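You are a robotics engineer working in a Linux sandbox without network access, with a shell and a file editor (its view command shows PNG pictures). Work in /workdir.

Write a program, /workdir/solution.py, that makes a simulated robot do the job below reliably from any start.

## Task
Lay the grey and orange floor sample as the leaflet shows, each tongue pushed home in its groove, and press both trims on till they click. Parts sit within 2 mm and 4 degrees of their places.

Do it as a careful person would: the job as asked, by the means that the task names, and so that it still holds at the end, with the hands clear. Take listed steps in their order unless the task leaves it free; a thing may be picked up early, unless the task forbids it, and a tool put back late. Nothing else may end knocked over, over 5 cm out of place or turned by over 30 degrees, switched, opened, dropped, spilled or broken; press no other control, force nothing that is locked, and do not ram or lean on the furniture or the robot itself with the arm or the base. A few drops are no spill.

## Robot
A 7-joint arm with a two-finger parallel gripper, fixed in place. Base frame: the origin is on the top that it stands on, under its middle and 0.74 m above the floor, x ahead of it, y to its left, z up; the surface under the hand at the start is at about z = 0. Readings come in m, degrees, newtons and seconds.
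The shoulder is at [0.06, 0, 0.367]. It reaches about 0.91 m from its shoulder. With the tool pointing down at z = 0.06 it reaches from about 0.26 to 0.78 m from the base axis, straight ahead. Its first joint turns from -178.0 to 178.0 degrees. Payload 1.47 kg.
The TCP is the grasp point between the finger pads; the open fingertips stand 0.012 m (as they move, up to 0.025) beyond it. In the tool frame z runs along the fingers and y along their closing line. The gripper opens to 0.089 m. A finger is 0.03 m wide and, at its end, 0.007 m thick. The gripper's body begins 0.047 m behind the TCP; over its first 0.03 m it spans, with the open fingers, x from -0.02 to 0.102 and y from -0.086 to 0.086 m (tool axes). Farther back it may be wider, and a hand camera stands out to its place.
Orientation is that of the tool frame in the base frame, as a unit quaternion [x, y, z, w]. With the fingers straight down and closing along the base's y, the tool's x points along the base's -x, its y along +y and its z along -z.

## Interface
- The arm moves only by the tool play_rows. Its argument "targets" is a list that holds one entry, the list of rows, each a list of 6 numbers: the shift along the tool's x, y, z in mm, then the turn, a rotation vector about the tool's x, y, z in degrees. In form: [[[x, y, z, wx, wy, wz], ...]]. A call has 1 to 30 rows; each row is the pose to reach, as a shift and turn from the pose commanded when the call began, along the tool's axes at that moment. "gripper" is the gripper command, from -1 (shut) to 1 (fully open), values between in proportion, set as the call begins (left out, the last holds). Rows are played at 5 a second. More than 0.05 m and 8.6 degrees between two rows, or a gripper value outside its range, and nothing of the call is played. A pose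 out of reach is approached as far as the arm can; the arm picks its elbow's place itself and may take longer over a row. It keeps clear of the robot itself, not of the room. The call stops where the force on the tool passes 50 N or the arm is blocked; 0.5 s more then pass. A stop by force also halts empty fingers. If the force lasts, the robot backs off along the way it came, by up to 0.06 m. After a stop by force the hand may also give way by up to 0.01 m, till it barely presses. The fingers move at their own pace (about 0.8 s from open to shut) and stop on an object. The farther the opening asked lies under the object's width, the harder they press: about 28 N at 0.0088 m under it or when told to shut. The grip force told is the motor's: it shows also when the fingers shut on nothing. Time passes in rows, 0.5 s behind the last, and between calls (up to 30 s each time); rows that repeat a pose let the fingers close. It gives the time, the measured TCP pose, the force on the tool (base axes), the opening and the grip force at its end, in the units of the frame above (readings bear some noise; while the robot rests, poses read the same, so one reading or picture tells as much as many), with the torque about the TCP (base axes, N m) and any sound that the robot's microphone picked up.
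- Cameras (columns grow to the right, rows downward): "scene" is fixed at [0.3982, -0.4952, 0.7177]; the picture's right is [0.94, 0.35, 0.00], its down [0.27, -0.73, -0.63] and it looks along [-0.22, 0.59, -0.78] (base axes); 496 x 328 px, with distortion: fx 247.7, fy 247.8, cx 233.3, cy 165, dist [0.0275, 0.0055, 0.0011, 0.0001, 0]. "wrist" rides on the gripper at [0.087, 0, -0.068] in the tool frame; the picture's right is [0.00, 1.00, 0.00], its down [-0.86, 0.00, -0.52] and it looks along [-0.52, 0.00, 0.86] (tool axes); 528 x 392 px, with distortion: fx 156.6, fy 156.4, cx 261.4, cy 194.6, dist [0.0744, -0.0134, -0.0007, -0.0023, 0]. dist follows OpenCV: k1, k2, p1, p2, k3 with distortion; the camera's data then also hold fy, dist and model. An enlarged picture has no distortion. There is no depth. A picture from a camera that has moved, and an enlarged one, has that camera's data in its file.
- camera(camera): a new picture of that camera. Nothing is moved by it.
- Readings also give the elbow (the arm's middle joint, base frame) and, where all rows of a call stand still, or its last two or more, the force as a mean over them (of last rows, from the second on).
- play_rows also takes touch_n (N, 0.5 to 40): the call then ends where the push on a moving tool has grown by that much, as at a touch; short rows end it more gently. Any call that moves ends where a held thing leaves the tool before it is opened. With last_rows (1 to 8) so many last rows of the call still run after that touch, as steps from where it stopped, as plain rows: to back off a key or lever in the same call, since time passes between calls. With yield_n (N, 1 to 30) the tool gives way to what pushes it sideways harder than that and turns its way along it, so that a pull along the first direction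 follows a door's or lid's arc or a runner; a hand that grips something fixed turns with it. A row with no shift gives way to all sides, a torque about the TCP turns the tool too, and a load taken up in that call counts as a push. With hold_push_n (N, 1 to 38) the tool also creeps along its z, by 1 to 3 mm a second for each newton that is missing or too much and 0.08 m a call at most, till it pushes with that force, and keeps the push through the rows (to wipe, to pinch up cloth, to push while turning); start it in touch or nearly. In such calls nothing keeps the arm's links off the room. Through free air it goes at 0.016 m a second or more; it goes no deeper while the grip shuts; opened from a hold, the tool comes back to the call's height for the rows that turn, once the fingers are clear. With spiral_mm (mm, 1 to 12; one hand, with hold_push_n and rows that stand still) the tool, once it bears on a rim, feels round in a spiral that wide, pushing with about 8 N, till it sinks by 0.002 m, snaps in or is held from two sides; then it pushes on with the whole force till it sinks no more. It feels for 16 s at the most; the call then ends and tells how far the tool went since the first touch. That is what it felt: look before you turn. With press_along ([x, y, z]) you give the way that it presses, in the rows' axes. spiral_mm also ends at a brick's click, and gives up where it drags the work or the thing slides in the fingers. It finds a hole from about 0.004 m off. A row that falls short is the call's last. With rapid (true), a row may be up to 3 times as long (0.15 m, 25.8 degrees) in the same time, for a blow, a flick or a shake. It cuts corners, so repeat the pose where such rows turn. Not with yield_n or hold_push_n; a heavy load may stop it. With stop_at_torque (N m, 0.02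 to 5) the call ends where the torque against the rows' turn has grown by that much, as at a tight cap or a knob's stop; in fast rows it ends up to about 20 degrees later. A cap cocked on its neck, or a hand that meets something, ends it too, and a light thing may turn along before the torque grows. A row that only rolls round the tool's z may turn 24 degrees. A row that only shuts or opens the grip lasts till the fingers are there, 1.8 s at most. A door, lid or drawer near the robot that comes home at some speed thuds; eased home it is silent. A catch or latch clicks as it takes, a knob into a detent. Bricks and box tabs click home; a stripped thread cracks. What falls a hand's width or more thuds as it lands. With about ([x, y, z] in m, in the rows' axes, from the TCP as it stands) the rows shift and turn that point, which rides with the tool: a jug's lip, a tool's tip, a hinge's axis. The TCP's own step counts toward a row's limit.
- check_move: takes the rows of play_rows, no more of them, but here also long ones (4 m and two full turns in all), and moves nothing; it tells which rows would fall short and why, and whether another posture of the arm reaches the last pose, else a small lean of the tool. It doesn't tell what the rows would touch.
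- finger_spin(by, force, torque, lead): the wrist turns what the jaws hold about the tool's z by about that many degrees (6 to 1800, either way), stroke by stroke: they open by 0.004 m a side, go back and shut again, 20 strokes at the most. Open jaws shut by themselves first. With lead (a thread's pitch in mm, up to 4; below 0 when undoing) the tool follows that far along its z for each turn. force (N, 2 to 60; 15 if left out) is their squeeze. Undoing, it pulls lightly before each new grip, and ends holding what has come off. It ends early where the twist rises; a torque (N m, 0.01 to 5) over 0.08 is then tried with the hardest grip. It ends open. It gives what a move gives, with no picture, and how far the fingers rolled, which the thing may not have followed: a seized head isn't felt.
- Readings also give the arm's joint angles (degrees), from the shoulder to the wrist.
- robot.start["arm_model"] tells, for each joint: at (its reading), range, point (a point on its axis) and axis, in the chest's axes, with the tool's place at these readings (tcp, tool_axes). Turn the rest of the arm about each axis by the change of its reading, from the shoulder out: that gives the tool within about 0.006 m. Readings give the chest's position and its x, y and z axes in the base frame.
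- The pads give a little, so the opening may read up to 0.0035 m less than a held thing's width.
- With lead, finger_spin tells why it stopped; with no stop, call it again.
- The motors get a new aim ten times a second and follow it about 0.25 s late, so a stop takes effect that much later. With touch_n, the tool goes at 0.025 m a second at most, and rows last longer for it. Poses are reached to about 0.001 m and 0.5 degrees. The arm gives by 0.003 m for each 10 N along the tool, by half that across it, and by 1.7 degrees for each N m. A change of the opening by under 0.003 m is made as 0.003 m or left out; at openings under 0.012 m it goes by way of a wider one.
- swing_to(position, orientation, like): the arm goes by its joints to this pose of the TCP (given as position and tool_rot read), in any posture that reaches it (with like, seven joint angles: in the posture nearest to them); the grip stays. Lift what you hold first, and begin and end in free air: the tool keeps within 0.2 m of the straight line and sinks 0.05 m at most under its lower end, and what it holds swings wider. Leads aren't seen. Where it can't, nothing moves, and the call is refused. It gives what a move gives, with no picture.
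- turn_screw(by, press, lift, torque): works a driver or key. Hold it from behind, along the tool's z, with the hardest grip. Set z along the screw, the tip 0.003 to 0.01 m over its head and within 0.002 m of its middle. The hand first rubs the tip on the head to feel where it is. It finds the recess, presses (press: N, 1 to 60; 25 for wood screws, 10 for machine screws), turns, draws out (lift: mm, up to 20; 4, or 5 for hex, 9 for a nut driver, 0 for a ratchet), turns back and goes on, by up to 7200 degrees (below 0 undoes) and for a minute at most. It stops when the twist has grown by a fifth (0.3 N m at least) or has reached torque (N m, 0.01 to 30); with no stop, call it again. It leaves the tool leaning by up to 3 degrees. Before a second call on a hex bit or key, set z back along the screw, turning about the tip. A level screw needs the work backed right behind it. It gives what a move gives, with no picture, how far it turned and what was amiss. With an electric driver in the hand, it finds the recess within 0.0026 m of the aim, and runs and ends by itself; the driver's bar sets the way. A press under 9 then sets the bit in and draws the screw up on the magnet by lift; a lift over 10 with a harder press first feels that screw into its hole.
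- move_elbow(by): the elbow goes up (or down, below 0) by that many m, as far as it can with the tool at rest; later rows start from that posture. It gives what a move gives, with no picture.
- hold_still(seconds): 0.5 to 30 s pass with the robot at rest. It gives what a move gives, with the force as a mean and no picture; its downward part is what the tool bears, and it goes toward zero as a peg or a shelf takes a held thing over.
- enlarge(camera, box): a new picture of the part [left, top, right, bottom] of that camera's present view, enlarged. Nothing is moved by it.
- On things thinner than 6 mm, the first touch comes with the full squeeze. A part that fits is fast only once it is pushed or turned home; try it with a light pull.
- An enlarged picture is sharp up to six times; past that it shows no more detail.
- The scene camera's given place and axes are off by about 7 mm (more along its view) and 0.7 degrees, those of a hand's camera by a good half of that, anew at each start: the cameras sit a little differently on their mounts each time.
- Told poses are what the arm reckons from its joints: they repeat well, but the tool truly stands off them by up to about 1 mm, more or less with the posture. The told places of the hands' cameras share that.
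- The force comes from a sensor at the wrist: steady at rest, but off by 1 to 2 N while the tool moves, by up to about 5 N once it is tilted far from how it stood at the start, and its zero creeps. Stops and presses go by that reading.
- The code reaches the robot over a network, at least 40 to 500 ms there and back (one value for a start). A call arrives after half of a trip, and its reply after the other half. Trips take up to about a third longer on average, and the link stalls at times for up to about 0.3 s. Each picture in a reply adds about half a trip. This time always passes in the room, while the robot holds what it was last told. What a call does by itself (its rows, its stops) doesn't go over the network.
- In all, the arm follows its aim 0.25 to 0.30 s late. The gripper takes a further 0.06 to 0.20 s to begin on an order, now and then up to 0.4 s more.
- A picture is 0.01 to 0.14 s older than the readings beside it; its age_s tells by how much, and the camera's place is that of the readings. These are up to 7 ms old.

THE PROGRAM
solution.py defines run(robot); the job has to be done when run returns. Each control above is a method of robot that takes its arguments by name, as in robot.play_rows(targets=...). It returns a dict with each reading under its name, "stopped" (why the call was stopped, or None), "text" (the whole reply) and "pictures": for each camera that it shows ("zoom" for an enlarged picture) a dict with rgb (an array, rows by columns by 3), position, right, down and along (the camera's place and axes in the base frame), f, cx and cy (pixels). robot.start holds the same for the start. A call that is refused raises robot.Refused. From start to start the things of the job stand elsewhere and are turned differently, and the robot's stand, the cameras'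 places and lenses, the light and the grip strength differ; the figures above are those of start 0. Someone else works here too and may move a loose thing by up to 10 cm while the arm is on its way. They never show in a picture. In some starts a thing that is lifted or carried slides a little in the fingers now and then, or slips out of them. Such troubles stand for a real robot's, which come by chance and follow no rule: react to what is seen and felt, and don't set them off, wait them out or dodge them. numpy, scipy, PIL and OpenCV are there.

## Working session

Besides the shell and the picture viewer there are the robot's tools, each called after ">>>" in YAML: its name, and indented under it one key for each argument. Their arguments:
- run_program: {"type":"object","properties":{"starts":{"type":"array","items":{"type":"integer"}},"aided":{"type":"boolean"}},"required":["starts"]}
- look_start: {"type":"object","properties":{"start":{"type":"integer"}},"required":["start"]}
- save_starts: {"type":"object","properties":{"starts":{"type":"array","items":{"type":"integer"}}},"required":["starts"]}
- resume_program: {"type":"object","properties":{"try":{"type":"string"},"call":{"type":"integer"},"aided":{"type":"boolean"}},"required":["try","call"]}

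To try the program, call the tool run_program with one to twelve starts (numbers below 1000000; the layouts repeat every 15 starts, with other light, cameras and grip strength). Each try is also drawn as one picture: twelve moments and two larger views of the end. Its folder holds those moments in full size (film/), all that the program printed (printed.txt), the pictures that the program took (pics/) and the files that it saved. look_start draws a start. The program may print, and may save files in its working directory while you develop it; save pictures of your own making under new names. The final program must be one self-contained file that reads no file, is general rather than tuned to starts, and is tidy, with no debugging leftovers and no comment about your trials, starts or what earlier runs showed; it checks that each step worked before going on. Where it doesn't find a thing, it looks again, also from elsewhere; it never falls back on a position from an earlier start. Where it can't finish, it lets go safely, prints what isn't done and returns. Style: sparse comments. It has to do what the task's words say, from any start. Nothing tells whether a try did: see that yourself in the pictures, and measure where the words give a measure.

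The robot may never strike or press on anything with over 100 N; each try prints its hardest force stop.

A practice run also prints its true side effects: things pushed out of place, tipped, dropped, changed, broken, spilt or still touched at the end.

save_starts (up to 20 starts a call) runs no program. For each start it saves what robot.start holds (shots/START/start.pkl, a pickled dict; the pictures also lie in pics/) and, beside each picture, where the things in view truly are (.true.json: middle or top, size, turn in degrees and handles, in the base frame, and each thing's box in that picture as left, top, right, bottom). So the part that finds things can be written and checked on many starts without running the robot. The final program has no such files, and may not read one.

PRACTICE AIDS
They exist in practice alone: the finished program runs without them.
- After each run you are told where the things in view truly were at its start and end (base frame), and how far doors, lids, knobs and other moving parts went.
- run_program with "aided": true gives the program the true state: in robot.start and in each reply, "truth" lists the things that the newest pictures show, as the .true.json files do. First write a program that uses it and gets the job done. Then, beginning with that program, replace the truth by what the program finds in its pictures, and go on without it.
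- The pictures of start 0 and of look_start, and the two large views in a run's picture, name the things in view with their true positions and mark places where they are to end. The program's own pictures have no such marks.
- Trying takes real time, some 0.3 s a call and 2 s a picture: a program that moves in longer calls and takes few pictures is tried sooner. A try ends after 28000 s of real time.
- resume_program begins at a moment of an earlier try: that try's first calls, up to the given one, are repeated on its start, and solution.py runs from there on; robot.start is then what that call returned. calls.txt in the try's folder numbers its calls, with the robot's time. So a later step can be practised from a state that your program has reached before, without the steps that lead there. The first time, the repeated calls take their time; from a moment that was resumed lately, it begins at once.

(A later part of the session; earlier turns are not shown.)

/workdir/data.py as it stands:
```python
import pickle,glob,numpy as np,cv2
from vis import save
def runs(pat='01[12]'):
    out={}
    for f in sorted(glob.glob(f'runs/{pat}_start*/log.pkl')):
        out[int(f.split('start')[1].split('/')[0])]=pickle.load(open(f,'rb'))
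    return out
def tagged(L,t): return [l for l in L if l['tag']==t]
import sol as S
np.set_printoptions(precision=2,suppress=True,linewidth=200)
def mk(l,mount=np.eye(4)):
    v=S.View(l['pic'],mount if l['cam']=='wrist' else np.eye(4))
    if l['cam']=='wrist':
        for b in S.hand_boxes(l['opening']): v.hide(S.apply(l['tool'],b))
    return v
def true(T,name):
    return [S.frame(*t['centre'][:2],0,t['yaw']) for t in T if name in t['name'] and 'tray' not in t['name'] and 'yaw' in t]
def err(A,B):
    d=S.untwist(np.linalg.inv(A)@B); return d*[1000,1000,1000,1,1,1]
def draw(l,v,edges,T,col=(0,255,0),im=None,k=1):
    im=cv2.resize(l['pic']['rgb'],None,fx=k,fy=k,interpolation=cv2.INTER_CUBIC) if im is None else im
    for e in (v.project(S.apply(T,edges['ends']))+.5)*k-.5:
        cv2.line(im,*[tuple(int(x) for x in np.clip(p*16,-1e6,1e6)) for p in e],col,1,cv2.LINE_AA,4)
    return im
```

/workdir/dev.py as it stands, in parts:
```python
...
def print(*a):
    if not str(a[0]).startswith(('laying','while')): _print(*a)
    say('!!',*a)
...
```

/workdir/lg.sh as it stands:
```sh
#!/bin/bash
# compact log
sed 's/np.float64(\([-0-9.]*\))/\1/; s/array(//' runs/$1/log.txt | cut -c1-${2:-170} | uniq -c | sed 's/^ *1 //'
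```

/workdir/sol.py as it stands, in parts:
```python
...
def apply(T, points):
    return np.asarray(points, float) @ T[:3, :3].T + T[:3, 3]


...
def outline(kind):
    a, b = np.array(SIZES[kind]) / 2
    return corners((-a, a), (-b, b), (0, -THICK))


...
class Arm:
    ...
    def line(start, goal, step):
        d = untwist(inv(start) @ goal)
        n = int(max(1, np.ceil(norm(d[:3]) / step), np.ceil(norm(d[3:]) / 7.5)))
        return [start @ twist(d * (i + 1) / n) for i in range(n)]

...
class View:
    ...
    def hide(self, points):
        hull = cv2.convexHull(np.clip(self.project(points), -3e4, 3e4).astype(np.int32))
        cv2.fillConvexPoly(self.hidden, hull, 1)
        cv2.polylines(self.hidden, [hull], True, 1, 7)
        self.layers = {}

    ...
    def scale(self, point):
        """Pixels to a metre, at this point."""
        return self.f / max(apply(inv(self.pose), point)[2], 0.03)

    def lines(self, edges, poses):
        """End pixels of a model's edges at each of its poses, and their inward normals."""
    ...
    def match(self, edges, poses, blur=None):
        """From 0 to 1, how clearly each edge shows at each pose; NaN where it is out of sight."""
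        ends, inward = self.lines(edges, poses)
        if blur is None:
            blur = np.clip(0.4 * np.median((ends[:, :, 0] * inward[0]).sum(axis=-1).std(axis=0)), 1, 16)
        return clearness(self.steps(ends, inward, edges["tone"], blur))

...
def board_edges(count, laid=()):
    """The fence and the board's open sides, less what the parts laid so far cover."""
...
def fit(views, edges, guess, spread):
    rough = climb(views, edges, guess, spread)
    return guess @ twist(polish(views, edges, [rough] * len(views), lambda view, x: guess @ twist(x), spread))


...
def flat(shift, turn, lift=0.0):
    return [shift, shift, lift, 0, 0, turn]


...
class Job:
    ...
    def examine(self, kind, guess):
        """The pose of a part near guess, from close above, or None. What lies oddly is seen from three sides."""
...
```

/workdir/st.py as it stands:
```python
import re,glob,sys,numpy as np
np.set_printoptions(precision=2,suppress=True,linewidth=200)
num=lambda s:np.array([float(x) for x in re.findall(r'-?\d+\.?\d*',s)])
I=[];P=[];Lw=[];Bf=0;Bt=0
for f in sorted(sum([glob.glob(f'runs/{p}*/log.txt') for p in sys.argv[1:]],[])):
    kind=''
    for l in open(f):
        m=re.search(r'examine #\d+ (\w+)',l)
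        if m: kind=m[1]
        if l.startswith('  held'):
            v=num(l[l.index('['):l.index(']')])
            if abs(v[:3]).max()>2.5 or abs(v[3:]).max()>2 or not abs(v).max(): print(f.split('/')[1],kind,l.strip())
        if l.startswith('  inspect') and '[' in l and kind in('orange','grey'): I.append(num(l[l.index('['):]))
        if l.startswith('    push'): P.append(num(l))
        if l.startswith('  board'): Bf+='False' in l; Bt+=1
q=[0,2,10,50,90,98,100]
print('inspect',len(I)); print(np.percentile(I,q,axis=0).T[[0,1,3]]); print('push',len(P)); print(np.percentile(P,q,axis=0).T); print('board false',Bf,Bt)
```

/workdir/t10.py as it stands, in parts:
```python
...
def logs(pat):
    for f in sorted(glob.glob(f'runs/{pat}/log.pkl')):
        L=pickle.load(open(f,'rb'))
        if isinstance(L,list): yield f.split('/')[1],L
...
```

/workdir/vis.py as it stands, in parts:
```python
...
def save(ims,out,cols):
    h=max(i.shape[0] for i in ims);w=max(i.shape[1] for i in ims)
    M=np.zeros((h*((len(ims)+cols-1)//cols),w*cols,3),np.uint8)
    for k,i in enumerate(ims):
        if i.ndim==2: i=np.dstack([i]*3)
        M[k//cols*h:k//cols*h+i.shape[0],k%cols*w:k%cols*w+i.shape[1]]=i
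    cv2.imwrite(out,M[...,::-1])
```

```bash
cd /workdir && ./lg.sh 022_start53 130 | grep -v "board #.*True\|  scan\|examine\|pick #" | head -100; grep -h "False" runs/022_*/log.txt | grep board
```

```text
survey #5 [ 332.48 -244.82] 167.4 leaflet [ 336.53 -547.  ] 178.6
calib #11 [ 1.97  1.49 -8.85 -0.01  0.42 -0.18] [ 339.39 -245.89] 167.7
  held #16 [ 0.14 -0.32  0.2  -0.14  0.22 -0.49] op 57.5
  lower 19.8 True [0.4 0.2 1. ] [  0.49 -49.4  -17.69]
    push 2.6 1.0
    push 2.7 1.1
    push 2.7 0.7
  inspect #19 [ 0.97 -0.29  0.    0.21]
!! laying the orange block: the part is no longer where it was
    unwind [-80.  -1. -19. 107.  -0.  73.   0.]
    feel pick 2.8 z 29.6 [0.4 0.8 1.1] 
  held #27 [-1.55  1.01 -3.58  0.21  0.81 -0.31] op 54.0
  lower 19.4 True [0.3 0.1 0.8] [  0.4  -53.23   0.79]
    push 2.0 1.0
    push 1.4 3.0
    push 1.8 1.1
  inspect #30 [ 0.71 -0.15  0.    0.07]
  held #35 [ 1.06 -0.23 -0.71 -0.05  0.5   0.38] op 57.5
  lower 19.2 True [0.3 0.1 0.4] [  0.36 -48.62   0.36]
    push 2.4 2.5
    push 1.2 1.6
    push 2.4 1.1
  inspect #38 [ 0.23 -0.18  0.    0.02]
  held #42 [-0.99 -0.32 -0.17 -0.03  0.18 -0.01] op 57.5
  lower 19.6 True [0.1 0.7 0.5] [  0.42 -63.77   0.27]
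    push 2.3 0.8
    push 2.5 3.0
    push 2.4 0.9
  inspect #45 [-0.1  -0.02  0.    0.14]
  held #49 [-0.5  -0.35 -2.71 -0.69 -0.15  0.7 ] op 57.3
  lower 19.9 True [0.  0.6 0.7] [ 0.38 26.84 -0.08]
    feel push_home 21.3 z 50.8 [0.4 0.4 0.1] 
    push 2.2 1.5
    push 2.5 0.8
    push 2.3 1.6
  inspect #52 [ 0.35 -2.25  0.   -0.4 ]
    push 2.4 1.6
    feel push_home 8.1 z 50.6 [0.2 0.5 0.4] 
    push 8.1 0.5
  inspect #54 [ 1.07 -1.33  0.   -0.  ]
    push 2.0 1.5
    push 2.4 1.1
    push 1.9 3.4
  inspect #56 [ 0.18  0.29  0.   -0.05]
  held #60 [-0.52 -0.47  0.02  0.15  0.48 -0.21] op 57.3
  lower 19.9 True [0.7 0.3 0.4] [ 0.33 32.01  0.58]
    push 1.9 1.4
    push 2.1 1.0
    push 2.2 1.6
  inspect #63 [ 0.05 -0.22  0.    0.04]
  held #67 [-0.66 -0.19 -0.31 -0.12  0.34 -0.03] op 57.5
  lower 19.8 True [0.1 0.8 1. ] [ 0.4  17.61  0.23]
    feel push_home 15.9 z 50.8 [0.3 0.6 0.4] 
    push 2.3 1.6
    push 1.9 1.4
    push 2.1 1.6
  inspect #70 [ 0.18  0.42  0.   -0.02]
  held #74 [ 0.91 -1.16 -6.38  0.02 -1.69  0.13] op 54.0
  lower 22.5 True [0.4 0.5 0.6] [ 0.36 19.15 -1.75]
    push 2.4 1.9
    push 2.4 0.6
    push 2.3 1.5
  inspect #77 [ 1.12 -1.9   0.   -0.12]
    push 2.1 4.0
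    push 2.3 1.4
    push 2.2 1.5
  inspect #79 [ 0.38 -0.6   0.   -0.27]
  held #83 [-0.39 -0.32 -0.16  0.06  0.79 -0.04] op 57.5
  lower 19.4 True [0.5 0.7 0.5] [ 0.27 22.22 10.65]
    feel push_home 7.6 z 50.7 [0.  0.9 0. ] 
    push 2.0 1.8
    feel push_home 11.4 z 50.9 [0.2 0.9 0.4] 
    push 11.4 0.9
  inspect #86 [7.62 0.01 0.   0.12]
    push 2.6 3.0
    feel push_home 6.5 z 50.6 [0.1 0.8 0.5] 
    push 2.5 1.7
    feel push_home 6.8 z 50.9 [0.3 1.1 0.4] 
    push 6.8 1.1
  inspect #88 [0.7  0.04 0.   0.19]
    feel push_home 4.9 z 50.6 [0.5 0.7 0.7] 
    push 2.5 1.6
    feel push_home 5.1 z 50.7 [0.2 0.7 0.7] 
    push 3.3 0.7
    push 2.6 2.0
  inspect #90 [ 0.34 -3.69  0.    0.17]
    feel push_home 4.1 z 50.7 [-0.1  0.9  1. ] 
    push 2.4 2.1
    push 2.5 1.3
    push 2.2 1.7
  inspect #92 [0.36 0.52 0.   0.18]
  held #96 [ 0.4  -0.06 -2.6   0.03  0.1   0.03] op 23.9
  lower 28.3 False [ 0.1  1.1 -0.5] [  0.32 -50.     0.23]
  inspect #99 [ 0.21 -1.19  0.    0.11]
    feel press_home 5.4 z 59.6 [-0.1  0.9  0.7] 
    heard snap z 58.7 [-0.7  2.   2.5]
    feel press_home 4.2 z 58.4 [0.1 1.  0.8] 
    heard None z 58.4 [0.1 1.3 1.1]
    feel press_home 4.4 z 58.6 [0.1 0.8 0.6] 
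    heard None z 58.6 [-0.8  1.1  2.3]
  board #39 False [ 0. -0.  0. -0.] 0.25
  board #48 False [ 0.  0.  0. -0.] 0.21
  board #72 False [0. 0. 0. 0.] 0.23
  board #39 False [ 0.  0.  0. -0.] 0.23
  board #48 False [0. 0. 0. 0.] 0.24
  board #64 False [ 0.  0.  0. -0.] 0.2
  board #80 False [ 0. -0.  0. -0.] 0.21
  board #96 False [ 0. -0.  0.  0.] 0.25
```

>>> run_program:
  starts: [44,53,32,33,34,35,36,37,39,40,41,43]
  aided: true

```text
start 44: the program ran to its end; ended at 930 s after 728 calls; force stops 0; side effects: none; picture: runs/024_start44/film.png
truly, at the start (base frame, m): sample board middle [0.327, -0.251, 0.017], turned 88.0 degrees; orange floor block middle [0.102, -0.239, 0.011], turned 180.0 degrees; orange floor block middle [0.002, -0.235, 0.011], turned -90.0 degrees; grey floor block middle [0.687, -0.226, 0.011], turned 179.0 degrees; grey floor block middle [0.587, -0.225, 0.011], turned 179.0 degrees; orange floor block middle [0.098, -0.332, 0.011], turned 90.0 degrees; orange floor block middle [0.01, -0.445, 0.011], turned 60.0 degrees; grey floor block middle [0.7, -0.304, 0.011], turned 12.0 degrees; grey floor block middle [0.585, -0.318, 0.011], turned 179.0 degrees; orange floor block middle [0.098, -0.425, 0.011], turned 90.0 degrees; long edge trim middle [0.633, -0.387, 0.011], turned 179.0 degrees; short edge trim middle [0.632, -0.439, 0.011], turned -91.0 degrees; floor sample leaflet middle [0.34, -0.6, 0.133], turned 180.0 degrees; block tray middle [0.05, -0.33, 0.006], turned 180.0 degrees; trim tray middle [0.634, -0.317, 0.006], turned 179.0 degrees
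truly, at the end (base frame, m): sample board middle [0.327, -0.251, 0.017], turned 88.0 degrees; orange floor block middle [0.256, -0.266, 0.027], turned 88.0 degrees; orange floor block middle [0.254, -0.32, 0.027], turned 88.0 degrees; grey floor block middle [0.308, -0.321, 0.027], turned 88.0 degrees; grey floor block middle [0.364, -0.269, 0.027], turned 88.0 degrees; orange floor block middle [0.31, -0.267, 0.027], turned 88.0 degrees; orange floor block middle [0.365, -0.215, 0.027], turned 88.0 degrees; grey floor block middle [0.257, -0.211, 0.027], turned 88.0 degrees; grey floor block middle [0.362, -0.323, 0.027], turned 88.0 degrees; orange floor block middle [0.311, -0.213, 0.027], turned 88.0 degrees; long edge trim middle [0.406, -0.269, 0.027], turned 88.0 degrees; short edge trim middle [0.303, -0.171, 0.027], turned -92.0 degrees; block tray middle [0.05, -0.33, 0.006], turned 180.0 degrees; trim tray middle [0.634, -0.317, 0.006], turned 179.0 degrees; floor sample leaflet middle [0.34, -0.6, 0.133], turned 180.0 degrees
The floor sample is laid and both trims have clicked on.
cpu 42

start 53: the program ran to its end; ended at 1077 s after 839 calls; force stops 0; side effects: none; picture: runs/024_start53/film.png
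truly, at the start (base frame, m): sample board middle [0.339, -0.245, 0.017], turned 168.0 degrees; orange floor block middle [0.102, -0.189, 0.011], turned 180.0 degrees; orange floor block middle [0.002, -0.185, 0.011], turned -90.0 degrees; grey floor block middle [0.689, -0.18, 0.011], turned 178.0 degrees; grey floor block middle [0.589, -0.177, 0.011], turned 178.0 degrees; orange floor block middle [0.098, -0.282, 0.011], turned 90.0 degrees; orange floor block middle [0.01, -0.349, 0.011], turned 167.0 degrees; grey floor block middle [0.662, -0.261, 0.011], turned -169.0 degrees; grey floor block middle [0.586, -0.27, 0.011], turned 178.0 degrees; orange floor block middle [0.098, -0.375, 0.011], turned 90.0 degrees; long edge trim middle [0.632, -0.34, 0.011], turned 178.0 degrees; short edge trim middle [0.63, -0.392, 0.011], turned -92.0 degrees
truly, at the end (base frame, m): sample board middle [0.339, -0.245, 0.017], turned 168.0 degrees; orange floor block middle [0.394, -0.33, 0.027], turned 168.0 degrees; orange floor block middle [0.311, -0.201, 0.027], turned 168.0 degrees; grey floor block middle [0.405, -0.277, 0.027], turned 168.0 degrees; grey floor block middle [0.364, -0.212, 0.027], turned 168.0 degrees; orange floor block middle [0.341, -0.318, 0.027], turned 168.0 degrees; orange floor block middle [0.352, -0.265, 0.027], turned 168.0 degrees; grey floor block middle [0.288, -0.307, 0.027], turned 168.0 degrees; grey floor block middle [0.417, -0.224, 0.027], turned 168.0 degrees; orange floor block middle [0.3, -0.254, 0.027], turned 168.0 degrees; long edge trim middle [0.371, -0.171, 0.027], turned 168.0 degrees; short edge trim middle [0.257, -0.255, 0.027], turned 168.0 degrees; floor sample leaflet middle [0.34, -0.55, 0.133], turned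 180.0 degrees; block tray middle [0.05, -0.28, 0.006], turned 180.0 degrees; trim tray middle [0.634, -0.27, 0.006], turned 178.0 degrees
The floor sample is laid and both trims have clicked on.
cpu 57

start 32: the program ran to its end; ended at 1194 s after 729 calls; force stops 0; side effects: none; picture: runs/024_start32/film.png
truly, at the start (base frame, m): sample board middle [0.508, 0.01, 0.017], turned -133.0 degrees; orange floor block middle [0.276, -0.061, 0.011], turned -135.0 degrees; orange floor block middle [0.242, -0.188, 0.011], turned 94.0 degrees; grey floor block middle [0.686, 0.349, 0.011], turned -135.0 degrees; grey floor block middle [0.615, 0.278, 0.011], turned -135.0 degrees; orange floor block middle [0.339, -0.13, 0.011], turned 135.0 degrees; orange floor block middle [0.294, -0.264, 0.011], turned -28.0 degrees; grey floor block middle [0.774, 0.307, 0.011], turned -67.0 degrees; grey floor block middle [0.681, 0.212, 0.011], turned -135.0 degrees; orange floor block middle [0.405, -0.195, 0.011], turned 135.0 degrees; long edge trim middle [0.764, 0.198, 0.011], turned -135.0 degrees; short edge trim middle [0.8, 0.162, 0.011], turned -45.0 degrees; teal t-shirt middle [0.41, -0.465, 0.035], its own corners (two of the hem, then the upper outer ends) [[0.385, -0.525, 0.001], [0.388, -0.455, 0.001], [0.493, -0.398, 0.001], [0.455, -0.475, 0.001]], the middle of its top edge [0.437, -0.469, 0.077], 17% lying open; block tray middle [0.304, -0.163, 0.006], turned -135.0 degrees; floor sample leaflet middle [0.688, -0.156, 0.133], turned -135.0 degrees
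truly, at the end (base frame, m): sample board middle [0.508, 0.01, 0.017], turned -133.0 degrees; orange floor block middle [0.609, 0.014, 0.027], turned -133.0 degrees; orange floor block middle [0.572, -0.026, 0.027], turned -133.0 degrees; grey floor block middle [0.569, 0.051, 0.027], turned -133.0 degrees; grey floor block middle [0.493, 0.048, 0.027], turned -133.0 degrees; orange floor block middle [0.532, 0.011, 0.027], turned -133.0 degrees; orange floor block middle [0.495, -0.028, 0.027], turned -133.0 degrees; grey floor block middle [0.534, -0.065, 0.027], turned -133.0 degrees; grey floor block middle [0.53, 0.088, 0.027], turned -133.0 degrees; orange floor block middle [0.456, 0.009, 0.027], turned -133.0 degrees; long edge trim middle [0.461, 0.075, 0.027], turned -133.0 degrees; short edge trim middle [0.474, -0.065, 0.027], turned -133.0 degrees; floor sample leaflet middle [0.688, -0.156, 0.133], turned -135.0 degrees; block tray middle [0.304, -0.163, 0.006], turned -135.0 degrees; trim tray middle [0.714, 0.248, 0.006], turned -135.0 degrees
The floor sample is laid and both trims have clicked on.
cpu 41

start 33: the program ran to its end; ended at 1007 s after 669 calls; force stops 0; side effects: none; picture: runs/024_start33/film.png
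truly, at the start (base frame, m): sample board middle [0.549, 0.031, 0.017], turned 40.0 degrees; orange floor block middle [0.714, 0.203, 0.011], turned 45.0 degrees; orange floor block middle [0.787, 0.271, 0.011], turned 135.0 degrees; grey floor block middle [0.313, -0.225, 0.011], turned 46.0 degrees; grey floor block middle [0.383, -0.153, 0.011], turned 46.0 degrees; orange floor block middle [0.651, 0.271, 0.011], turned -45.0 degrees; orange floor block middle [0.648, 0.397, 0.011], turned 175.0 degrees; grey floor block middle [0.249, -0.163, 0.011], turned 136.0 degrees; grey floor block middle [0.317, -0.089, 0.011], turned 46.0 degrees; orange floor block middle [0.585, 0.337, 0.011], turned -45.0 degrees; long edge trim middle [0.234, -0.076, 0.011], turned 46.0 degrees; short edge trim middle [0.197, -0.039, 0.011], turned 136.0 degrees; floor sample leaflet middle [0.29, 0.29, 0.133], turned 45.0 degrees; trim tray middle [0.284, -0.124, 0.006], turned 46.0 degrees; block tray middle [0.686, 0.304, 0.006], turned 45.0 degrees
truly, at the end (base frame, m): sample board middle [0.549, 0.03, 0.017], turned 40.0 degrees; orange floor block middle [0.525, 0.033, 0.027], turned 39.0 degrees; orange floor block middle [0.449, 0.04, 0.027], turned 40.0 degrees; grey floor block middle [0.518, -0.043, 0.027], turned 40.0 degrees; grey floor block middle [0.559, -0.009, 0.027], turned 40.0 degrees; orange floor block middle [0.566, 0.067, 0.027], turned 40.0 degrees; orange floor block middle [0.491, 0.075, 0.027], turned 40.0 degrees; grey floor block middle [0.532, 0.109, 0.027], turned 40.0 degrees; grey floor block middle [0.483, -0.002, 0.027], turned 40.0 degrees; orange floor block middle [0.601, 0.026, 0.027], turned 40.0 degrees; long edge trim middle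 [0.587, -0.04, 0.027], turned 40.0 degrees; short edge trim middle [0.592, 0.101, 0.027], turned 40.0 degrees; trim tray middle [0.284, -0.124, 0.006], turned 46.0 degrees; floor sample leaflet middle [0.29, 0.29, 0.133], turned 45.0 degrees; block tray middle [0.686, 0.304, 0.006], turned 45.0 degrees
The floor sample is laid and both trims have clicked on.
cpu 40

start 34: the program ran to its end; ended at 841 s after 639 calls; force stops 0; side effects: none; picture: runs/024_start34/film.png
truly, at the start (base frame, m): sample board middle [0.388, -0.278, 0.017], turned -105.0 degrees; orange floor block middle [0.152, -0.239, 0.011], turned 180.0 degrees; orange floor block middle [0.02, -0.436, 0.011], turned 171.0 degrees; grey floor block middle [0.735, -0.23, 0.011], turned 180.0 degrees; grey floor block middle [0.635, -0.23, 0.011], turned 180.0 degrees; orange floor block middle [0.148, -0.332, 0.011], turned 90.0 degrees; orange floor block middle [0.052, -0.332, 0.011], turned 180.0 degrees; grey floor block middle [0.718, -0.311, 0.011], turned 175.0 degrees; grey floor block middle [0.634, -0.323, 0.011], turned 180.0 degrees; orange floor block middle [0.148, -0.425, 0.011], turned 90.0 degrees; long edge trim middle [0.682, -0.391, 0.011], turned 180.0 degrees; short edge trim middle [0.682, -0.443, 0.011], turned -90.0 degrees; floor sample leaflet middle [0.367, -0.603, 0.133], turned -180.0 degrees; block tray middle [0.1, -0.33, 0.006], turned 180.0 degrees; trim tray middle [0.683, -0.321, 0.006], turned 180.0 degrees
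truly, at the end (base frame, m): sample board middle [0.388, -0.278, 0.017], turned -105.0 degrees; orange floor block middle [0.475, -0.228, 0.027], turned -105.0 degrees; orange floor block middle [0.342, -0.304, 0.027], turned -105.0 degrees; grey floor block middle [0.422, -0.214, 0.027], turned -105.0 degrees; grey floor block middle [0.356, -0.252, 0.027], turned -105.0 degrees; orange floor block middle [0.408, -0.266, 0.027], turned -105.0 degrees; orange floor block middle [0.461, -0.28, 0.027], turned -105.0 degrees; grey floor block middle [0.446, -0.332, 0.027], turned -105.0 degrees; grey floor block middle [0.37, -0.199, 0.027], turned -105.0 degrees; orange floor block middle [0.394, -0.318, 0.027], turned -105.0 degrees; long edge trim middle [0.315, -0.243, 0.027], turned 75.0 degrees; short edge trim middle [0.393, -0.361, 0.027], turned -105.0 degrees; floor sample leaflet middle [0.367, -0.603, 0.133], turned -180.0 degrees; trim tray middle [0.683, -0.321, 0.006], turned 180.0 degrees; block tray middle [0.1, -0.33, 0.006], turned 180.0 degrees
The floor sample is laid and both trims have clicked on.
cpu 35

start 35: the program ran to its end; ended at 990 s after 670 calls; force stops 0; side effects: none; picture: runs/024_start35/film.png
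truly, at the start (base frame, m): sample board middle [0.387, -0.3, 0.017], turned 179.0 degrees; orange floor block middle [0.152, -0.189, 0.011], turned 180.0 degrees; orange floor block middle [0.042, -0.253, 0.011], turned 7.0 degrees; grey floor block middle [0.732, -0.189, 0.011], turned 180.0 degrees; grey floor block middle [0.632, -0.189, 0.011], turned 180.0 degrees; orange floor block middle [0.148, -0.282, 0.011], turned 90.0 degrees; orange floor block middle [0.027, -0.338, 0.011], turned 115.0 degrees; grey floor block middle [0.749, -0.281, 0.011], turned -144.0 degrees; grey floor block middle [0.632, -0.282, 0.011], turned 180.0 degrees; orange floor block middle [0.148, -0.375, 0.011], turned 90.0 degrees; long edge trim middle [0.68, -0.35, 0.011], turned 180.0 degrees; short edge trim middle [0.68, -0.402, 0.011], turned -90.0 degrees; block tray middle [0.1, -0.28, 0.006], turned 180.0 degrees; floor sample leaflet middle [0.374, -0.55, 0.133], turned 180.0 degrees
truly, at the end (base frame, m): sample board middle [0.387, -0.3, 0.017], turned 179.0 degrees; orange floor block middle [0.457, -0.372, 0.027], turned 179.0 degrees; orange floor block middle [0.403, -0.372, 0.027], turned 179.0 degrees; grey floor block middle [0.458, -0.318, 0.027], turned 179.0 degrees; grey floor block middle [0.404, -0.264, 0.027], turned 179.0 degrees; orange floor block middle [0.404, -0.318, 0.027], turned 179.0 degrees; orange floor block middle [0.35, -0.317, 0.027], turned 179.0 degrees; grey floor block middle [0.349, -0.371, 0.027], turned 179.0 degrees; grey floor block middle [0.458, -0.264, 0.027], turned 179.0 degrees; orange floor block middle [0.35, -0.263, 0.027], turned 179.0 degrees; long edge trim middle [0.402, -0.222, 0.027], turned 179.0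 degrees; short edge trim middle [0.308, -0.327, 0.027], turned 179.0 degrees; floor sample leaflet middle [0.374, -0.55, 0.133], turned 180.0 degrees; block tray middle [0.1, -0.28, 0.006], turned 180.0 degrees; trim tray middle [0.68, -0.28, 0.006], turned 180.0 degrees
The floor sample is laid and both trims have clicked on.
cpu 35

start 36: the program ran to its end; ended at 1183 s after 701 calls; force stops 0; side effects: none; picture: runs/024_start36/film.png
truly, at the start (base frame, m): sample board middle [0.371, -0.345, 0.017], turned -175.0 degrees; orange floor block middle [0.152, -0.239, 0.011], turned 180.0 degrees; orange floor block middle [0.052, -0.235, 0.011], turned -90.0 degrees; grey floor block middle [0.732, -0.239, 0.011], turned 180.0 degrees; grey floor block middle [0.632, -0.239, 0.011], turned 180.0 degrees; orange floor block middle [0.148, -0.332, 0.011], turned 90.0 degrees; orange floor block middle [0.067, -0.364, 0.011], turned 102.0 degrees; grey floor block middle [0.714, -0.322, 0.011], turned -54.0 degrees; grey floor block middle [0.632, -0.332, 0.011], turned 180.0 degrees; orange floor block middle [0.148, -0.425, 0.011], turned 90.0 degrees; long edge trim middle [0.68, -0.4, 0.011], turned 180.0 degrees; short edge trim middle [0.68, -0.452, 0.011], turned -90.0 degrees
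truly, at the end (base frame, m): sample board middle [0.371, -0.345, 0.017], turned -175.0 degrees; orange floor block middle [0.394, -0.414, 0.027], turned -175.0 degrees; orange floor block middle [0.448, -0.41, 0.027], turned -175.0 degrees; grey floor block middle [0.444, -0.356, 0.027], turned -175.0 degrees; grey floor block middle [0.385, -0.307, 0.027], turned -175.0 degrees; orange floor block middle [0.39, -0.36, 0.027], turned -175.0 degrees; orange floor block middle [0.336, -0.365, 0.027], turned -175.0 degrees; grey floor block middle [0.34, -0.419, 0.027], turned -175.0 degrees; grey floor block middle [0.439, -0.302, 0.027], turned -175.0 degrees; orange floor block middle [0.331, -0.311, 0.027], turned -175.0 degrees; long edge trim middle [0.38, -0.265, 0.027], turned -175.0 degrees; short edge trim middle [0.295, -0.378, 0.027], turned -175.0 degrees; floor sample leaflet middle [0.39, -0.6, 0.133], turned 180.0 degrees; block tray middle [0.1, -0.33, 0.006], turned 180.0 degrees; trim tray middle [0.68, -0.33, 0.006], turned 180.0 degrees
The floor sample is laid and both trims have clicked on.
cpu 35

start 37: the program ran to its end; ended at 936 s after 725 calls; force stops 0; side effects: none; picture: runs/024_start37/film.png
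truly, at the start (base frame, m): sample board middle [0.382, -0.248, 0.017], turned 4.0 degrees; orange floor block middle [0.152, -0.189, 0.011], turned 180.0 degrees; orange floor block middle [0.052, -0.185, 0.011], turned -90.0 degrees; grey floor block middle [0.732, -0.189, 0.011], turned 180.0 degrees; grey floor block middle [0.632, -0.189, 0.011], turned 180.0 degrees; orange floor block middle [0.148, -0.282, 0.011], turned 90.0 degrees; orange floor block middle [0.016, -0.35, 0.011], turned 130.0 degrees; grey floor block middle [0.732, -0.278, 0.011], turned -90.0 degrees; grey floor block middle [0.632, -0.282, 0.011], turned 180.0 degrees; orange floor block middle [0.148, -0.375, 0.011], turned 90.0 degrees; long edge trim middle [0.68, -0.35, 0.011], turned 180.0 degrees; short edge trim middle [0.68, -0.402, 0.011], turned -90.0 degrees; floor sample leaflet middle [0.367, -0.555, 0.133], turned -180.0 degrees; block tray middle [0.1, -0.28, 0.006], turned 180.0 degrees
truly, at the end (base frame, m): sample board middle [0.382, -0.248, 0.017], turned 4.0 degrees; orange floor block middle [0.361, -0.178, 0.027], turned 4.0 degrees; orange floor block middle [0.307, -0.182, 0.027], turned 4.0 degrees; grey floor block middle [0.31, -0.236, 0.027], turned 4.0 degrees; grey floor block middle [0.367, -0.286, 0.027], turned 4.0 degrees; orange floor block middle [0.364, -0.232, 0.027], turned 4.0 degrees; orange floor block middle [0.418, -0.229, 0.027], turned 4.0 degrees; grey floor block middle [0.415, -0.175, 0.027], turned 4.0 degrees; grey floor block middle [0.314, -0.29, 0.027], turned 4.0 degrees; orange floor block middle [0.421, -0.283, 0.027], turned 4.0 degrees; long edge trim middle [0.372, -0.328, 0.027], turned -176.0 degrees; short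 edge trim middle [0.459, -0.216, 0.027], turned -176.0 degrees; floor sample leaflet middle [0.367, -0.555, 0.133], turned -180.0 degrees; block tray middle [0.1, -0.28, 0.006], turned 180.0 degrees; trim tray middle [0.68, -0.28, 0.006], turned 180.0 degrees
The floor sample is laid and both trims have clicked on.
cpu 36

start 39: the program ran to its end; ended at 840 s after 636 calls; force stops 0; side effects: none; picture: runs/024_start39/film.png
truly, at the start (base frame, m): sample board middle [0.391, -0.338, 0.017], turned -82.0 degrees; orange floor block middle [0.152, -0.239, 0.011], turned 180.0 degrees; orange floor block middle [0.052, -0.235, 0.011], turned -90.0 degrees; grey floor block middle [0.732, -0.239, 0.011], turned 180.0 degrees; grey floor block middle [0.632, -0.239, 0.011], turned 180.0 degrees; orange floor block middle [0.148, -0.332, 0.011], turned 90.0 degrees; orange floor block middle [0.016, -0.343, 0.011], turned -20.0 degrees; grey floor block middle [0.773, -0.318, 0.011], turned 0.0 degrees; grey floor block middle [0.632, -0.332, 0.011], turned 180.0 degrees; orange floor block middle [0.148, -0.425, 0.011], turned 90.0 degrees; long edge trim middle [0.68, -0.4, 0.011], turned 180.0 degrees; short edge trim middle [0.68, -0.452, 0.011], turned -90.0 degrees; floor sample leaflet middle [0.39, -0.6, 0.133], turned 180.0 degrees; trim tray middle [0.68, -0.33, 0.006], turned 180.0 degrees; block tray middle [0.1, -0.33, 0.006], turned 180.0 degrees
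truly, at the end (base frame, m): sample board middle [0.391, -0.339, 0.017], turned -82.0 degrees; orange floor block middle [0.459, -0.312, 0.027], turned -82.0 degrees; orange floor block middle [0.452, -0.258, 0.027], turned -82.0 degrees; grey floor block middle [0.398, -0.266, 0.027], turned -82.0 degrees; grey floor block middle [0.352, -0.327, 0.027], turned -82.0 degrees; orange floor block middle [0.406, -0.319, 0.027], turned -82.0 degrees; orange floor block middle [0.413, -0.373, 0.027], turned -82.0 degrees; grey floor block middle [0.467, -0.366, 0.027], turned -82.0 degrees; grey floor block middle [0.345, -0.273, 0.027], turned -82.0 degrees; orange floor block middle [0.36, -0.381, 0.027], turned -82.0 degrees; long edge trim middle [0.311, -0.334, 0.027], turned 98.0 degrees; short edge trim middle [0.429, -0.413, 0.027], turned -82.0 degrees; floor sample leaflet middle [0.39, -0.6, 0.133], turned 180.0 degrees; block tray middle [0.1, -0.33, 0.006], turned 180.0 degrees; trim tray middle [0.68, -0.33, 0.006], turned 180.0 degrees
The floor sample is laid and both trims have clicked on.
cpu 34

start 40: the program ran to its end; ended at 923 s after 676 calls; force stops 0; side effects: none; picture: runs/024_start40/film.png
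truly, at the start (base frame, m): sample board middle [0.308, -0.178, 0.017], turned -53.0 degrees; orange floor block middle [0.064, -0.274, 0.011], turned -135.0 degrees; orange floor block middle [-0.009, -0.342, 0.011], turned -45.0 degrees; grey floor block middle [0.474, 0.137, 0.011], turned -135.0 degrees; grey floor block middle [0.403, 0.066, 0.011], turned -135.0 degrees; orange floor block middle [0.127, -0.342, 0.011], turned 135.0 degrees; orange floor block middle [0.057, -0.454, 0.011], turned -177.0 degrees; grey floor block middle [0.537, 0.073, 0.011], turned -45.0 degrees; grey floor block middle [0.469, 0.0, 0.011], turned -135.0 degrees; orange floor block middle [0.193, -0.408, 0.011], turned 135.0 degrees; long edge trim middle [0.552, -0.014, 0.011], turned -135.0 degrees; short edge trim middle [0.588, -0.051, 0.011], turned -45.0 degrees; floor sample leaflet middle [0.492, -0.359, 0.133], turned -135.0 degrees; trim tray middle [0.502, 0.036, 0.006], turned -135.0 degrees
truly, at the end (base frame, m): sample board middle [0.308, -0.178, 0.017], turned -53.0 degrees; orange floor block middle [0.322, -0.078, 0.027], turned -53.0 degrees; orange floor block middle [0.312, -0.154, 0.027], turned -53.0 degrees; grey floor block middle [0.269, -0.187, 0.027], turned -53.0 degrees; grey floor block middle [0.387, -0.164, 0.027], turned -53.0 degrees; orange floor block middle [0.355, -0.121, 0.027], turned -53.0 degrees; orange floor block middle [0.302, -0.23, 0.027], turned -53.0 degrees; grey floor block middle [0.236, -0.144, 0.027], turned -53.0 degrees; grey floor block middle [0.279, -0.111, 0.027], turned -53.0 degrees; orange floor block middle [0.345, -0.197, 0.027], turned -53.0 degrees; long edge trim middle [0.237, -0.214, 0.027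], turned 128.0 degrees; short edge trim middle [0.378, -0.224, 0.027], turned -53.0 degrees; floor sample leaflet middle [0.492, -0.359, 0.133], turned -135.0 degrees; trim tray middle [0.502, 0.036, 0.006], turned -135.0 degrees; block tray middle [0.092, -0.375, 0.006], turned -135.0 degrees
The floor sample is laid and both trims have clicked on.
cpu 48

start 41: the program ran to its end; ended at 1056 s after 724 calls; force stops 0; side effects: none; picture: runs/024_start41/film.png
truly, at the start (base frame, m): sample board middle [0.383, -0.349, 0.017], turned -173.0 degrees; orange floor block middle [0.152, -0.239, 0.011], turned 180.0 degrees; orange floor block middle [0.061, -0.426, 0.011], turned -132.0 degrees; grey floor block middle [0.732, -0.239, 0.011], turned 180.0 degrees; grey floor block middle [0.632, -0.239, 0.011], turned 180.0 degrees; orange floor block middle [0.148, -0.332, 0.011], turned 90.0 degrees; orange floor block middle [0.052, -0.332, 0.011], turned 180.0 degrees; grey floor block middle [0.732, -0.328, 0.011], turned -90.0 degrees; grey floor block middle [0.632, -0.332, 0.011], turned 180.0 degrees; orange floor block middle [0.148, -0.425, 0.011], turned 90.0 degrees; long edge trim middle [0.68, -0.4, 0.011], turned -180.0 degrees; short edge trim middle [0.68, -0.452, 0.011], turned -90.0 degrees; teal t-shirt middle [-0.039, -0.619, 0.035], its own corners (two of the hem, then the upper outer ends) [[-0.099, -0.643, 0.001], [-0.048, -0.596, 0.001], [0.067, -0.63, 0.001], [-0.014, -0.658, 0.001]], the middle of its top edge [-0.023, -0.64, 0.077], 17% lying open; block tray middle [0.1, -0.33, 0.006], turned 180.0 degrees; floor sample leaflet middle [0.356, -0.6, 0.133], turned 179.0 degrees
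truly, at the end (base frame, m): sample board middle [0.383, -0.349, 0.017], turned -173.0 degrees; orange floor block middle [0.462, -0.411, 0.027], turned -173.0 degrees; orange floor block middle [0.348, -0.37, 0.027], turned -173.0 degrees; grey floor block middle [0.456, -0.357, 0.027], turned -173.0 degrees; grey floor block middle [0.396, -0.31, 0.027], turned -173.0 degrees; orange floor block middle [0.402, -0.363, 0.027], turned -173.0 degrees; orange floor block middle [0.408, -0.417, 0.027], turned -173.0 degrees; grey floor block middle [0.354, -0.423, 0.027], turned -173.0 degrees; grey floor block middle [0.449, -0.304, 0.027], turned -173.0 degrees; orange floor block middle [0.342, -0.316, 0.027], turned -173.0 degrees; long edge trim middle [0.389, -0.269, 0.027], turned -173.0 degrees; short edge trim middle [0.308, -0.385, 0.027], turned -173.0 degrees; floor sample leaflet middle [0.356, -0.6, 0.133], turned 179.0 degrees; block tray middle [0.1, -0.33, 0.006], turned 180.0 degrees; trim tray middle [0.68, -0.33, 0.006], turned -180.0 degrees
The floor sample is laid and both trims have clicked on.
cpu 40

start 43: the program ran to its end; ended at 887 s after 682 calls; force stops 0; side effects: none; picture: runs/024_start43/film.png
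truly, at the start (base frame, m): sample board middle [0.379, -0.294, 0.017], turned 178.0 degrees; orange floor block middle [0.152, -0.189, 0.011], turned 180.0 degrees; orange floor block middle [0.052, -0.185, 0.011], turned -90.0 degrees; grey floor block middle [0.732, -0.189, 0.011], turned 180.0 degrees; grey floor block middle [0.632, -0.189, 0.011], turned 180.0 degrees; orange floor block middle [0.148, -0.282, 0.011], turned 90.0 degrees; orange floor block middle [0.055, -0.37, 0.011], turned -109.0 degrees; grey floor block middle [0.732, -0.278, 0.011], turned -90.0 degrees; grey floor block middle [0.632, -0.282, 0.011], turned 180.0 degrees; orange floor block middle [0.148, -0.375, 0.011], turned 90.0 degrees; long edge trim middle [0.68, -0.35, 0.011], turned -180.0 degrees; short edge trim middle [0.68, -0.402, 0.011], turned -90.0 degrees; teal t-shirt middle [-0.039, -0.569, 0.035], its own corners (two of the hem, then the upper outer ends) [[-0.099, -0.593, 0.001], [-0.048, -0.546, 0.001], [0.067, -0.58, 0.001], [-0.014, -0.608, 0.001]], the middle of its top edge [-0.023, -0.59, 0.077], 17% lying open; block tray middle [0.1, -0.28, 0.006], turned 180.0 degrees; floor sample leaflet middle [0.39, -0.55, 0.133], turned -180.0 degrees
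truly, at the end (base frame, m): sample board middle [0.379, -0.295, 0.017], turned 178.0 degrees; orange floor block middle [0.393, -0.366, 0.027], turned 178.0 degrees; orange floor block middle [0.447, -0.368, 0.027], turned 178.0 degrees; grey floor block middle [0.45, -0.314, 0.027], turned 178.0 degrees; grey floor block middle [0.398, -0.258, 0.027], turned 178.0 degrees; orange floor block middle [0.396, -0.312, 0.027], turned 178.0 degrees; orange floor block middle [0.342, -0.31, 0.027], turned 178.0 degrees; grey floor block middle [0.339, -0.364, 0.027], turned 178.0 degrees; grey floor block middle [0.452, -0.26, 0.027], turned 178.0 degrees; orange floor block middle [0.343, -0.256, 0.027], turned 178.0 degrees; long edge trim middle [0.398, -0.216, 0.027], turned 178.0 degrees; short edge trim middle [0.299, -0.318, 0.027], turned 178.0 degrees; floor sample leaflet middle [0.39, -0.55, 0.133], turned -180.0 degrees; block tray middle [0.1, -0.28, 0.006], turned -180.0 degrees; trim tray middle [0.68, -0.28, 0.006], turned -180.0 degrees
The floor sample is laid and both trims have clicked on.
cpu 40
```

```bash
cd /workdir; grep "!!\|STOP" runs/024_*/log.txt | grep -v "is laid and" | cut -c10-200 ; python st.py 024;  for d in runs/024_*; do echo $d $(grep -c "feel push" $d/log.txt) $(grep -c inspect $d/log.txt) $(grep -c "examine.*None" $d/log.txt) $(grep -c nofollow $d/log.txt) $(grep -c unwind $d/log.txt) $(grep -c "board.*False" $d/log.txt); done
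```

```text
start32/log.txt:!! laying the orange block: the part is no longer where it was
start33/log.txt:!! laying the orange block: the part is no longer where it was
start40/log.txt:    STOP stopped in row 6: the held thing left the tool; the commanded pose is now the measured one [-0.1  0.4  0.1] z 71 ['play', 'slide', 'pick', 'fetch', 'lay']
start40/log.txt:!! laying the orange block: stopped in row 6: the held thing left the tool; the commanded pose is now the measured one
start41/log.txt:!! laying the orange block: the part is no longer where it was
start43/log.txt:!! laying the grey block: the part is no longer where it was
start44/log.txt:!! laying the orange block: the part is no longer where it was
start53/log.txt:!! laying the orange block: the part is no longer where it was
start53/log.txt:!! laying the orange block: the arm fell short of its goal
start53/log.txt:    STOP stopped in row 5: the held thing left the tool; the commanded pose is now the measured one [0.  0.9 0.1] z 76 ['play', 'follow', 'travel', 'travel_to_best', 'bring']
start53/log.txt:!! laying the orange block: stopped in row 5: the held thing left the tool; the commanded pose is now the measured one
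start53/log.txt:!! laying the orange block: the arm fell short of its goal
024_start33 short held #84 [ 1.21 -0.63 -1.45  0.07 -3.56  0.17] op 24.0
024_start39 long held #87 [ 1.28  0.26 -3.25  0.09 -0.37 -0.26] op 24.0
024_start53 orange held #49 [-0.02 -1.24 -6.84  0.12 -0.25  0.01] op 54.0
inspect 109
[[-1.29 -0.74 -0.39  0.1   0.41  0.83  1.57]
 [-0.88 -0.61 -0.39 -0.03  0.44  0.63  0.85]
 [-0.61 -0.38 -0.19 -0.01  0.14  0.28  0.63]]
push 327
[[0.7  0.9  1.3  1.7  2.2  2.65 3.2 ]
 [0.6  1.1  1.46 2.8  3.7  4.3  5.  ]]
board false 33 312
runs/024_start32 0 11 0 3 1 5
runs/024_start33 0 11 0 3 1 1
runs/024_start34 0 11 0 12 0 0
runs/024_start35 0 11 0 0 0 4
runs/024_start36 0 11 0 6 1 4
runs/024_start37 0 11 0 33 2 3
runs/024_start39 0 11 0 6 0 0
runs/024_start40 0 11 0 0 0 2
runs/024_start41 0 11 0 0 1 4
runs/024_start43 0 11 0 1 0 4
runs/024_start44 0 11 0 2 2 5
runs/024_start53 0 12 0 42 2 1
```

```bash
cd /workdir && ./lg.sh 024_start53 150 | grep -B7 -A3 "fell short" | cut -c1-150; grep "board.*False" runs/024_start{32,44,35}/log.txt | cut -c10-; cat > t33.py <<'E'
from t10 import *
ims=[]
for a in sys.argv[1:]:
    r,i=a.split(':'); L=list(logs(r))[0][1]; l=L[int(i)]; v=mk(l,l['mount'])
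    if l['load']: v.hide(S.apply(l['tool']@l['load'][1],S.outline(l['load'][0])*[1.12,1.12,1]))
    E=S.board_edges(6,l['laid']); T=S.fit([v],E,l['board'],S.flat(.0015,.5,.0004))
    seen=v.match(E,T[None],max(1,.0007*v.scale(T[:3,3])))[0]; print(a,err(l['board'],T)[[0,1,2,5]],seen[np.isfinite(seen)])
    im=l['pic']['rgb'].copy(); ends=v.lines(E,T[None])[0][0]
    for e,s in zip(ends,seen):
        if np.isfinite(s): cv2.line(im,*[tuple(int(x) for x in p) for p in e],(0,255,0) if s>.25 else (255,0,0),1)
    ims.append(im)
save(ims,'v/a.png',3)
E
```

```text
0 examine #13 orange ([  99.77, -187.42,   18.  ]), 180, 0.0)
!! laying the orange block: the part is no longer where it was
    unwind [-29.  -1. -12. 108.   0.  73.   0.]
  scan #16 ['o0.75', 'o0.74', 'o0.72', 'o0.72', 'o0.72']
    nofollow hover  the arm would meet the robot's body; short b
    nofollow hover  joint 1, 7 at its end (1 is at the shoulder)
    nofollow hover  joint 7 at its end (1 is at the shoulder); s
!! laying the orange block: the arm fell short of its goal
0 examine #17 orange ([  71.78, -196.67,   18.  ]), -179, 0.0)
  pick #19 [-86.96   0.27   0.08  -2.29  -0.05 -17.9    0.01] op 57.5 shift [ 0.45  0.43 -0.78 -0.13] [-21.   6. -61. 167.  15.  29.  -8.] 
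  held #20 [ 0.73 -0.17 -1.15 -0.28  0.8   0.17] op 57.5
--
     11     nofollow pick  joint 2, 7 at its end (1 is at the shoulder)
      4     nofollow pick  joint 7 at its end (1 is at the shoulder); s
  pick #81 [-96.51   0.35   0.08  16.43  -0.13 -24.95   0.03] op 57.5 shift [-0.37  0.16 -0.9  -0.04] [  -0.  -56. -105.  147.  -65.   74.   32.] 
  held #82 [ 0.08 -0.86  0.37  0.1   0.62  0.2 ] op 57.5
  board #83 False [ 0.  0.  0. -0.] 0.2
  board #84 True [ 0.1  -0.1  -0.07 -0.  ] 0.52
      3     nofollow bring  joint 6, 7 at its end (1 is at the shoulder)
!! laying the orange block: the arm fell short of its goal
      3     nofollow bring  joint 3, 5, 7 at its end (1 is at the should
    feel recover 15.1 z 40.4 [0.  0.9 0.2] 
    unwind [-72.  -1. -23. 107.  -0.  73.   0.]
start32/log.txt:  board #39 False [0. 0. 0. 0.] 0.25
start32/log.txt:  board #48 False [-0.  0.  0. -0.] 0.27
start32/log.txt:  board #68 False [0. 0. 0. 0.] 0.2
start32/log.txt:  board #84 False [-0.  0.  0. -0.] 0.24
start32/log.txt:  board #100 False [-0.  0.  0.  0.] 0.24
start44/log.txt:  board #43 False [ 0.  0.  0. -0.] 0.22
start44/log.txt:  board #52 False [0. 0. 0. 0.] 0.23
start44/log.txt:  board #75 False [ 0.  0.  0. -0.] 0.21
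start44/log.txt:  board #84 False [ 0.  0.  0. -0.] 0.25
start44/log.txt:  board #100 False [ 0.  0.  0. -0.] 0.14
start35/log.txt:  board #46 False [ 0.  0.  0. -0.] 0.22
start35/log.txt:  board #55 False [0. 0. 0. 0.] 0.16
start35/log.txt:  board #78 False [-0.  0.  0. -0.] 0.23
start35/log.txt:  board #94 False [ 0. -0.  0. -0.] 0.24
```

```bash
cd /workdir && python t33.py 024_start32:39 024_start32:68 024_start32:100 024_start44:100 024_start35:55 024_start35:78; ./lg.sh 024_start53 150 | sed -n '/pick #81/,/^9 exam/p' | tail -22
```

```text
024_start32:39 [ 1.21 -0.66 -0.03 -0.14] [0.48 0.47 0.44 0.42 0.45 0.44 0.   0.   0.   0.62 0.62 0.46 0.37 0.27 0.58]
024_start32:68 [ 1.3   0.3  -0.06  0.06] [0.42 0.39 0.36 0.38 0.39 0.4  0.   0.   0.65 0.29 0.46]
024_start32:100 [ 0.03 -0.05  0.   -0.02] [0.47 0.47 0.47 0.47 0.   0.   0.   0.66 0.68]
024_start44:100 [ 1.49  0.03 -0.01  0.01] [0.43 0.43 0.41 0.   0.   0.   0.69 0.66]
024_start35:55 [ 0.    0.17 -0.01 -0.04] [0.   0.   0.   0.58 0.6  0.6 ]
024_start35:78 [ 0.    0.43 -0.01 -0.02] [0.   0.   0.66 0.65 0.65]
!! laying the orange block: the arm fell short of its goal
      3     nofollow bring  joint 3, 5, 7 at its end (1 is at the should
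    feel recover 15.1 z 40.4 [0.  0.9 0.2] 
    unwind [-72.  -1. -23. 107.  -0.  73.   0.]
  scan #85 ['o0.70', 'o0.21', 'l0.72', 's0.72']
8 examine #86 orange ([   4.2 , -242.95,   18.  ]), -81, 0.0)
  pick #88 [-102.73    0.25    0.07   21.49    0.01   -0.16   -0.  ] op 57.5 shift [ 0.57 -0.37 -0.8   0.02] [-77.   5. -20. 172.  21.   4. -36.] 
  held #89 [ 0.31 -0.58  0.21  0.03 -0.3   0.07] op 57.5
  board #90 True [-0.07 -0.    0.14  0.05] 0.64
  lower 19.6 True [0.1 1.  0.8] [   0.31 -160.87   -0.49]
     12     nofollow touch_pose  joint 7 at its end (1 is at the shoulder); s
    push 1.4 3.5
    push 1.7 1.8
    push 1.5 4.1
  board #91 True [ 0.28  0.22 -0.06 -0.1 ] 0.53
  inspect #92 [1.57 0.22 0.   0.63]
    push 1.4 3.5
    push 1.9 2.9
    push 1.5 3.1
  board #93 True [-0.47 -0.15 -0.12  0.03] 0.54
  inspect #94 [ 0.33 -0.27  0.   -0.02]
9 examine #95 short ([ 630.17, -392.13,   18.  ]), 178, 0.0)
```

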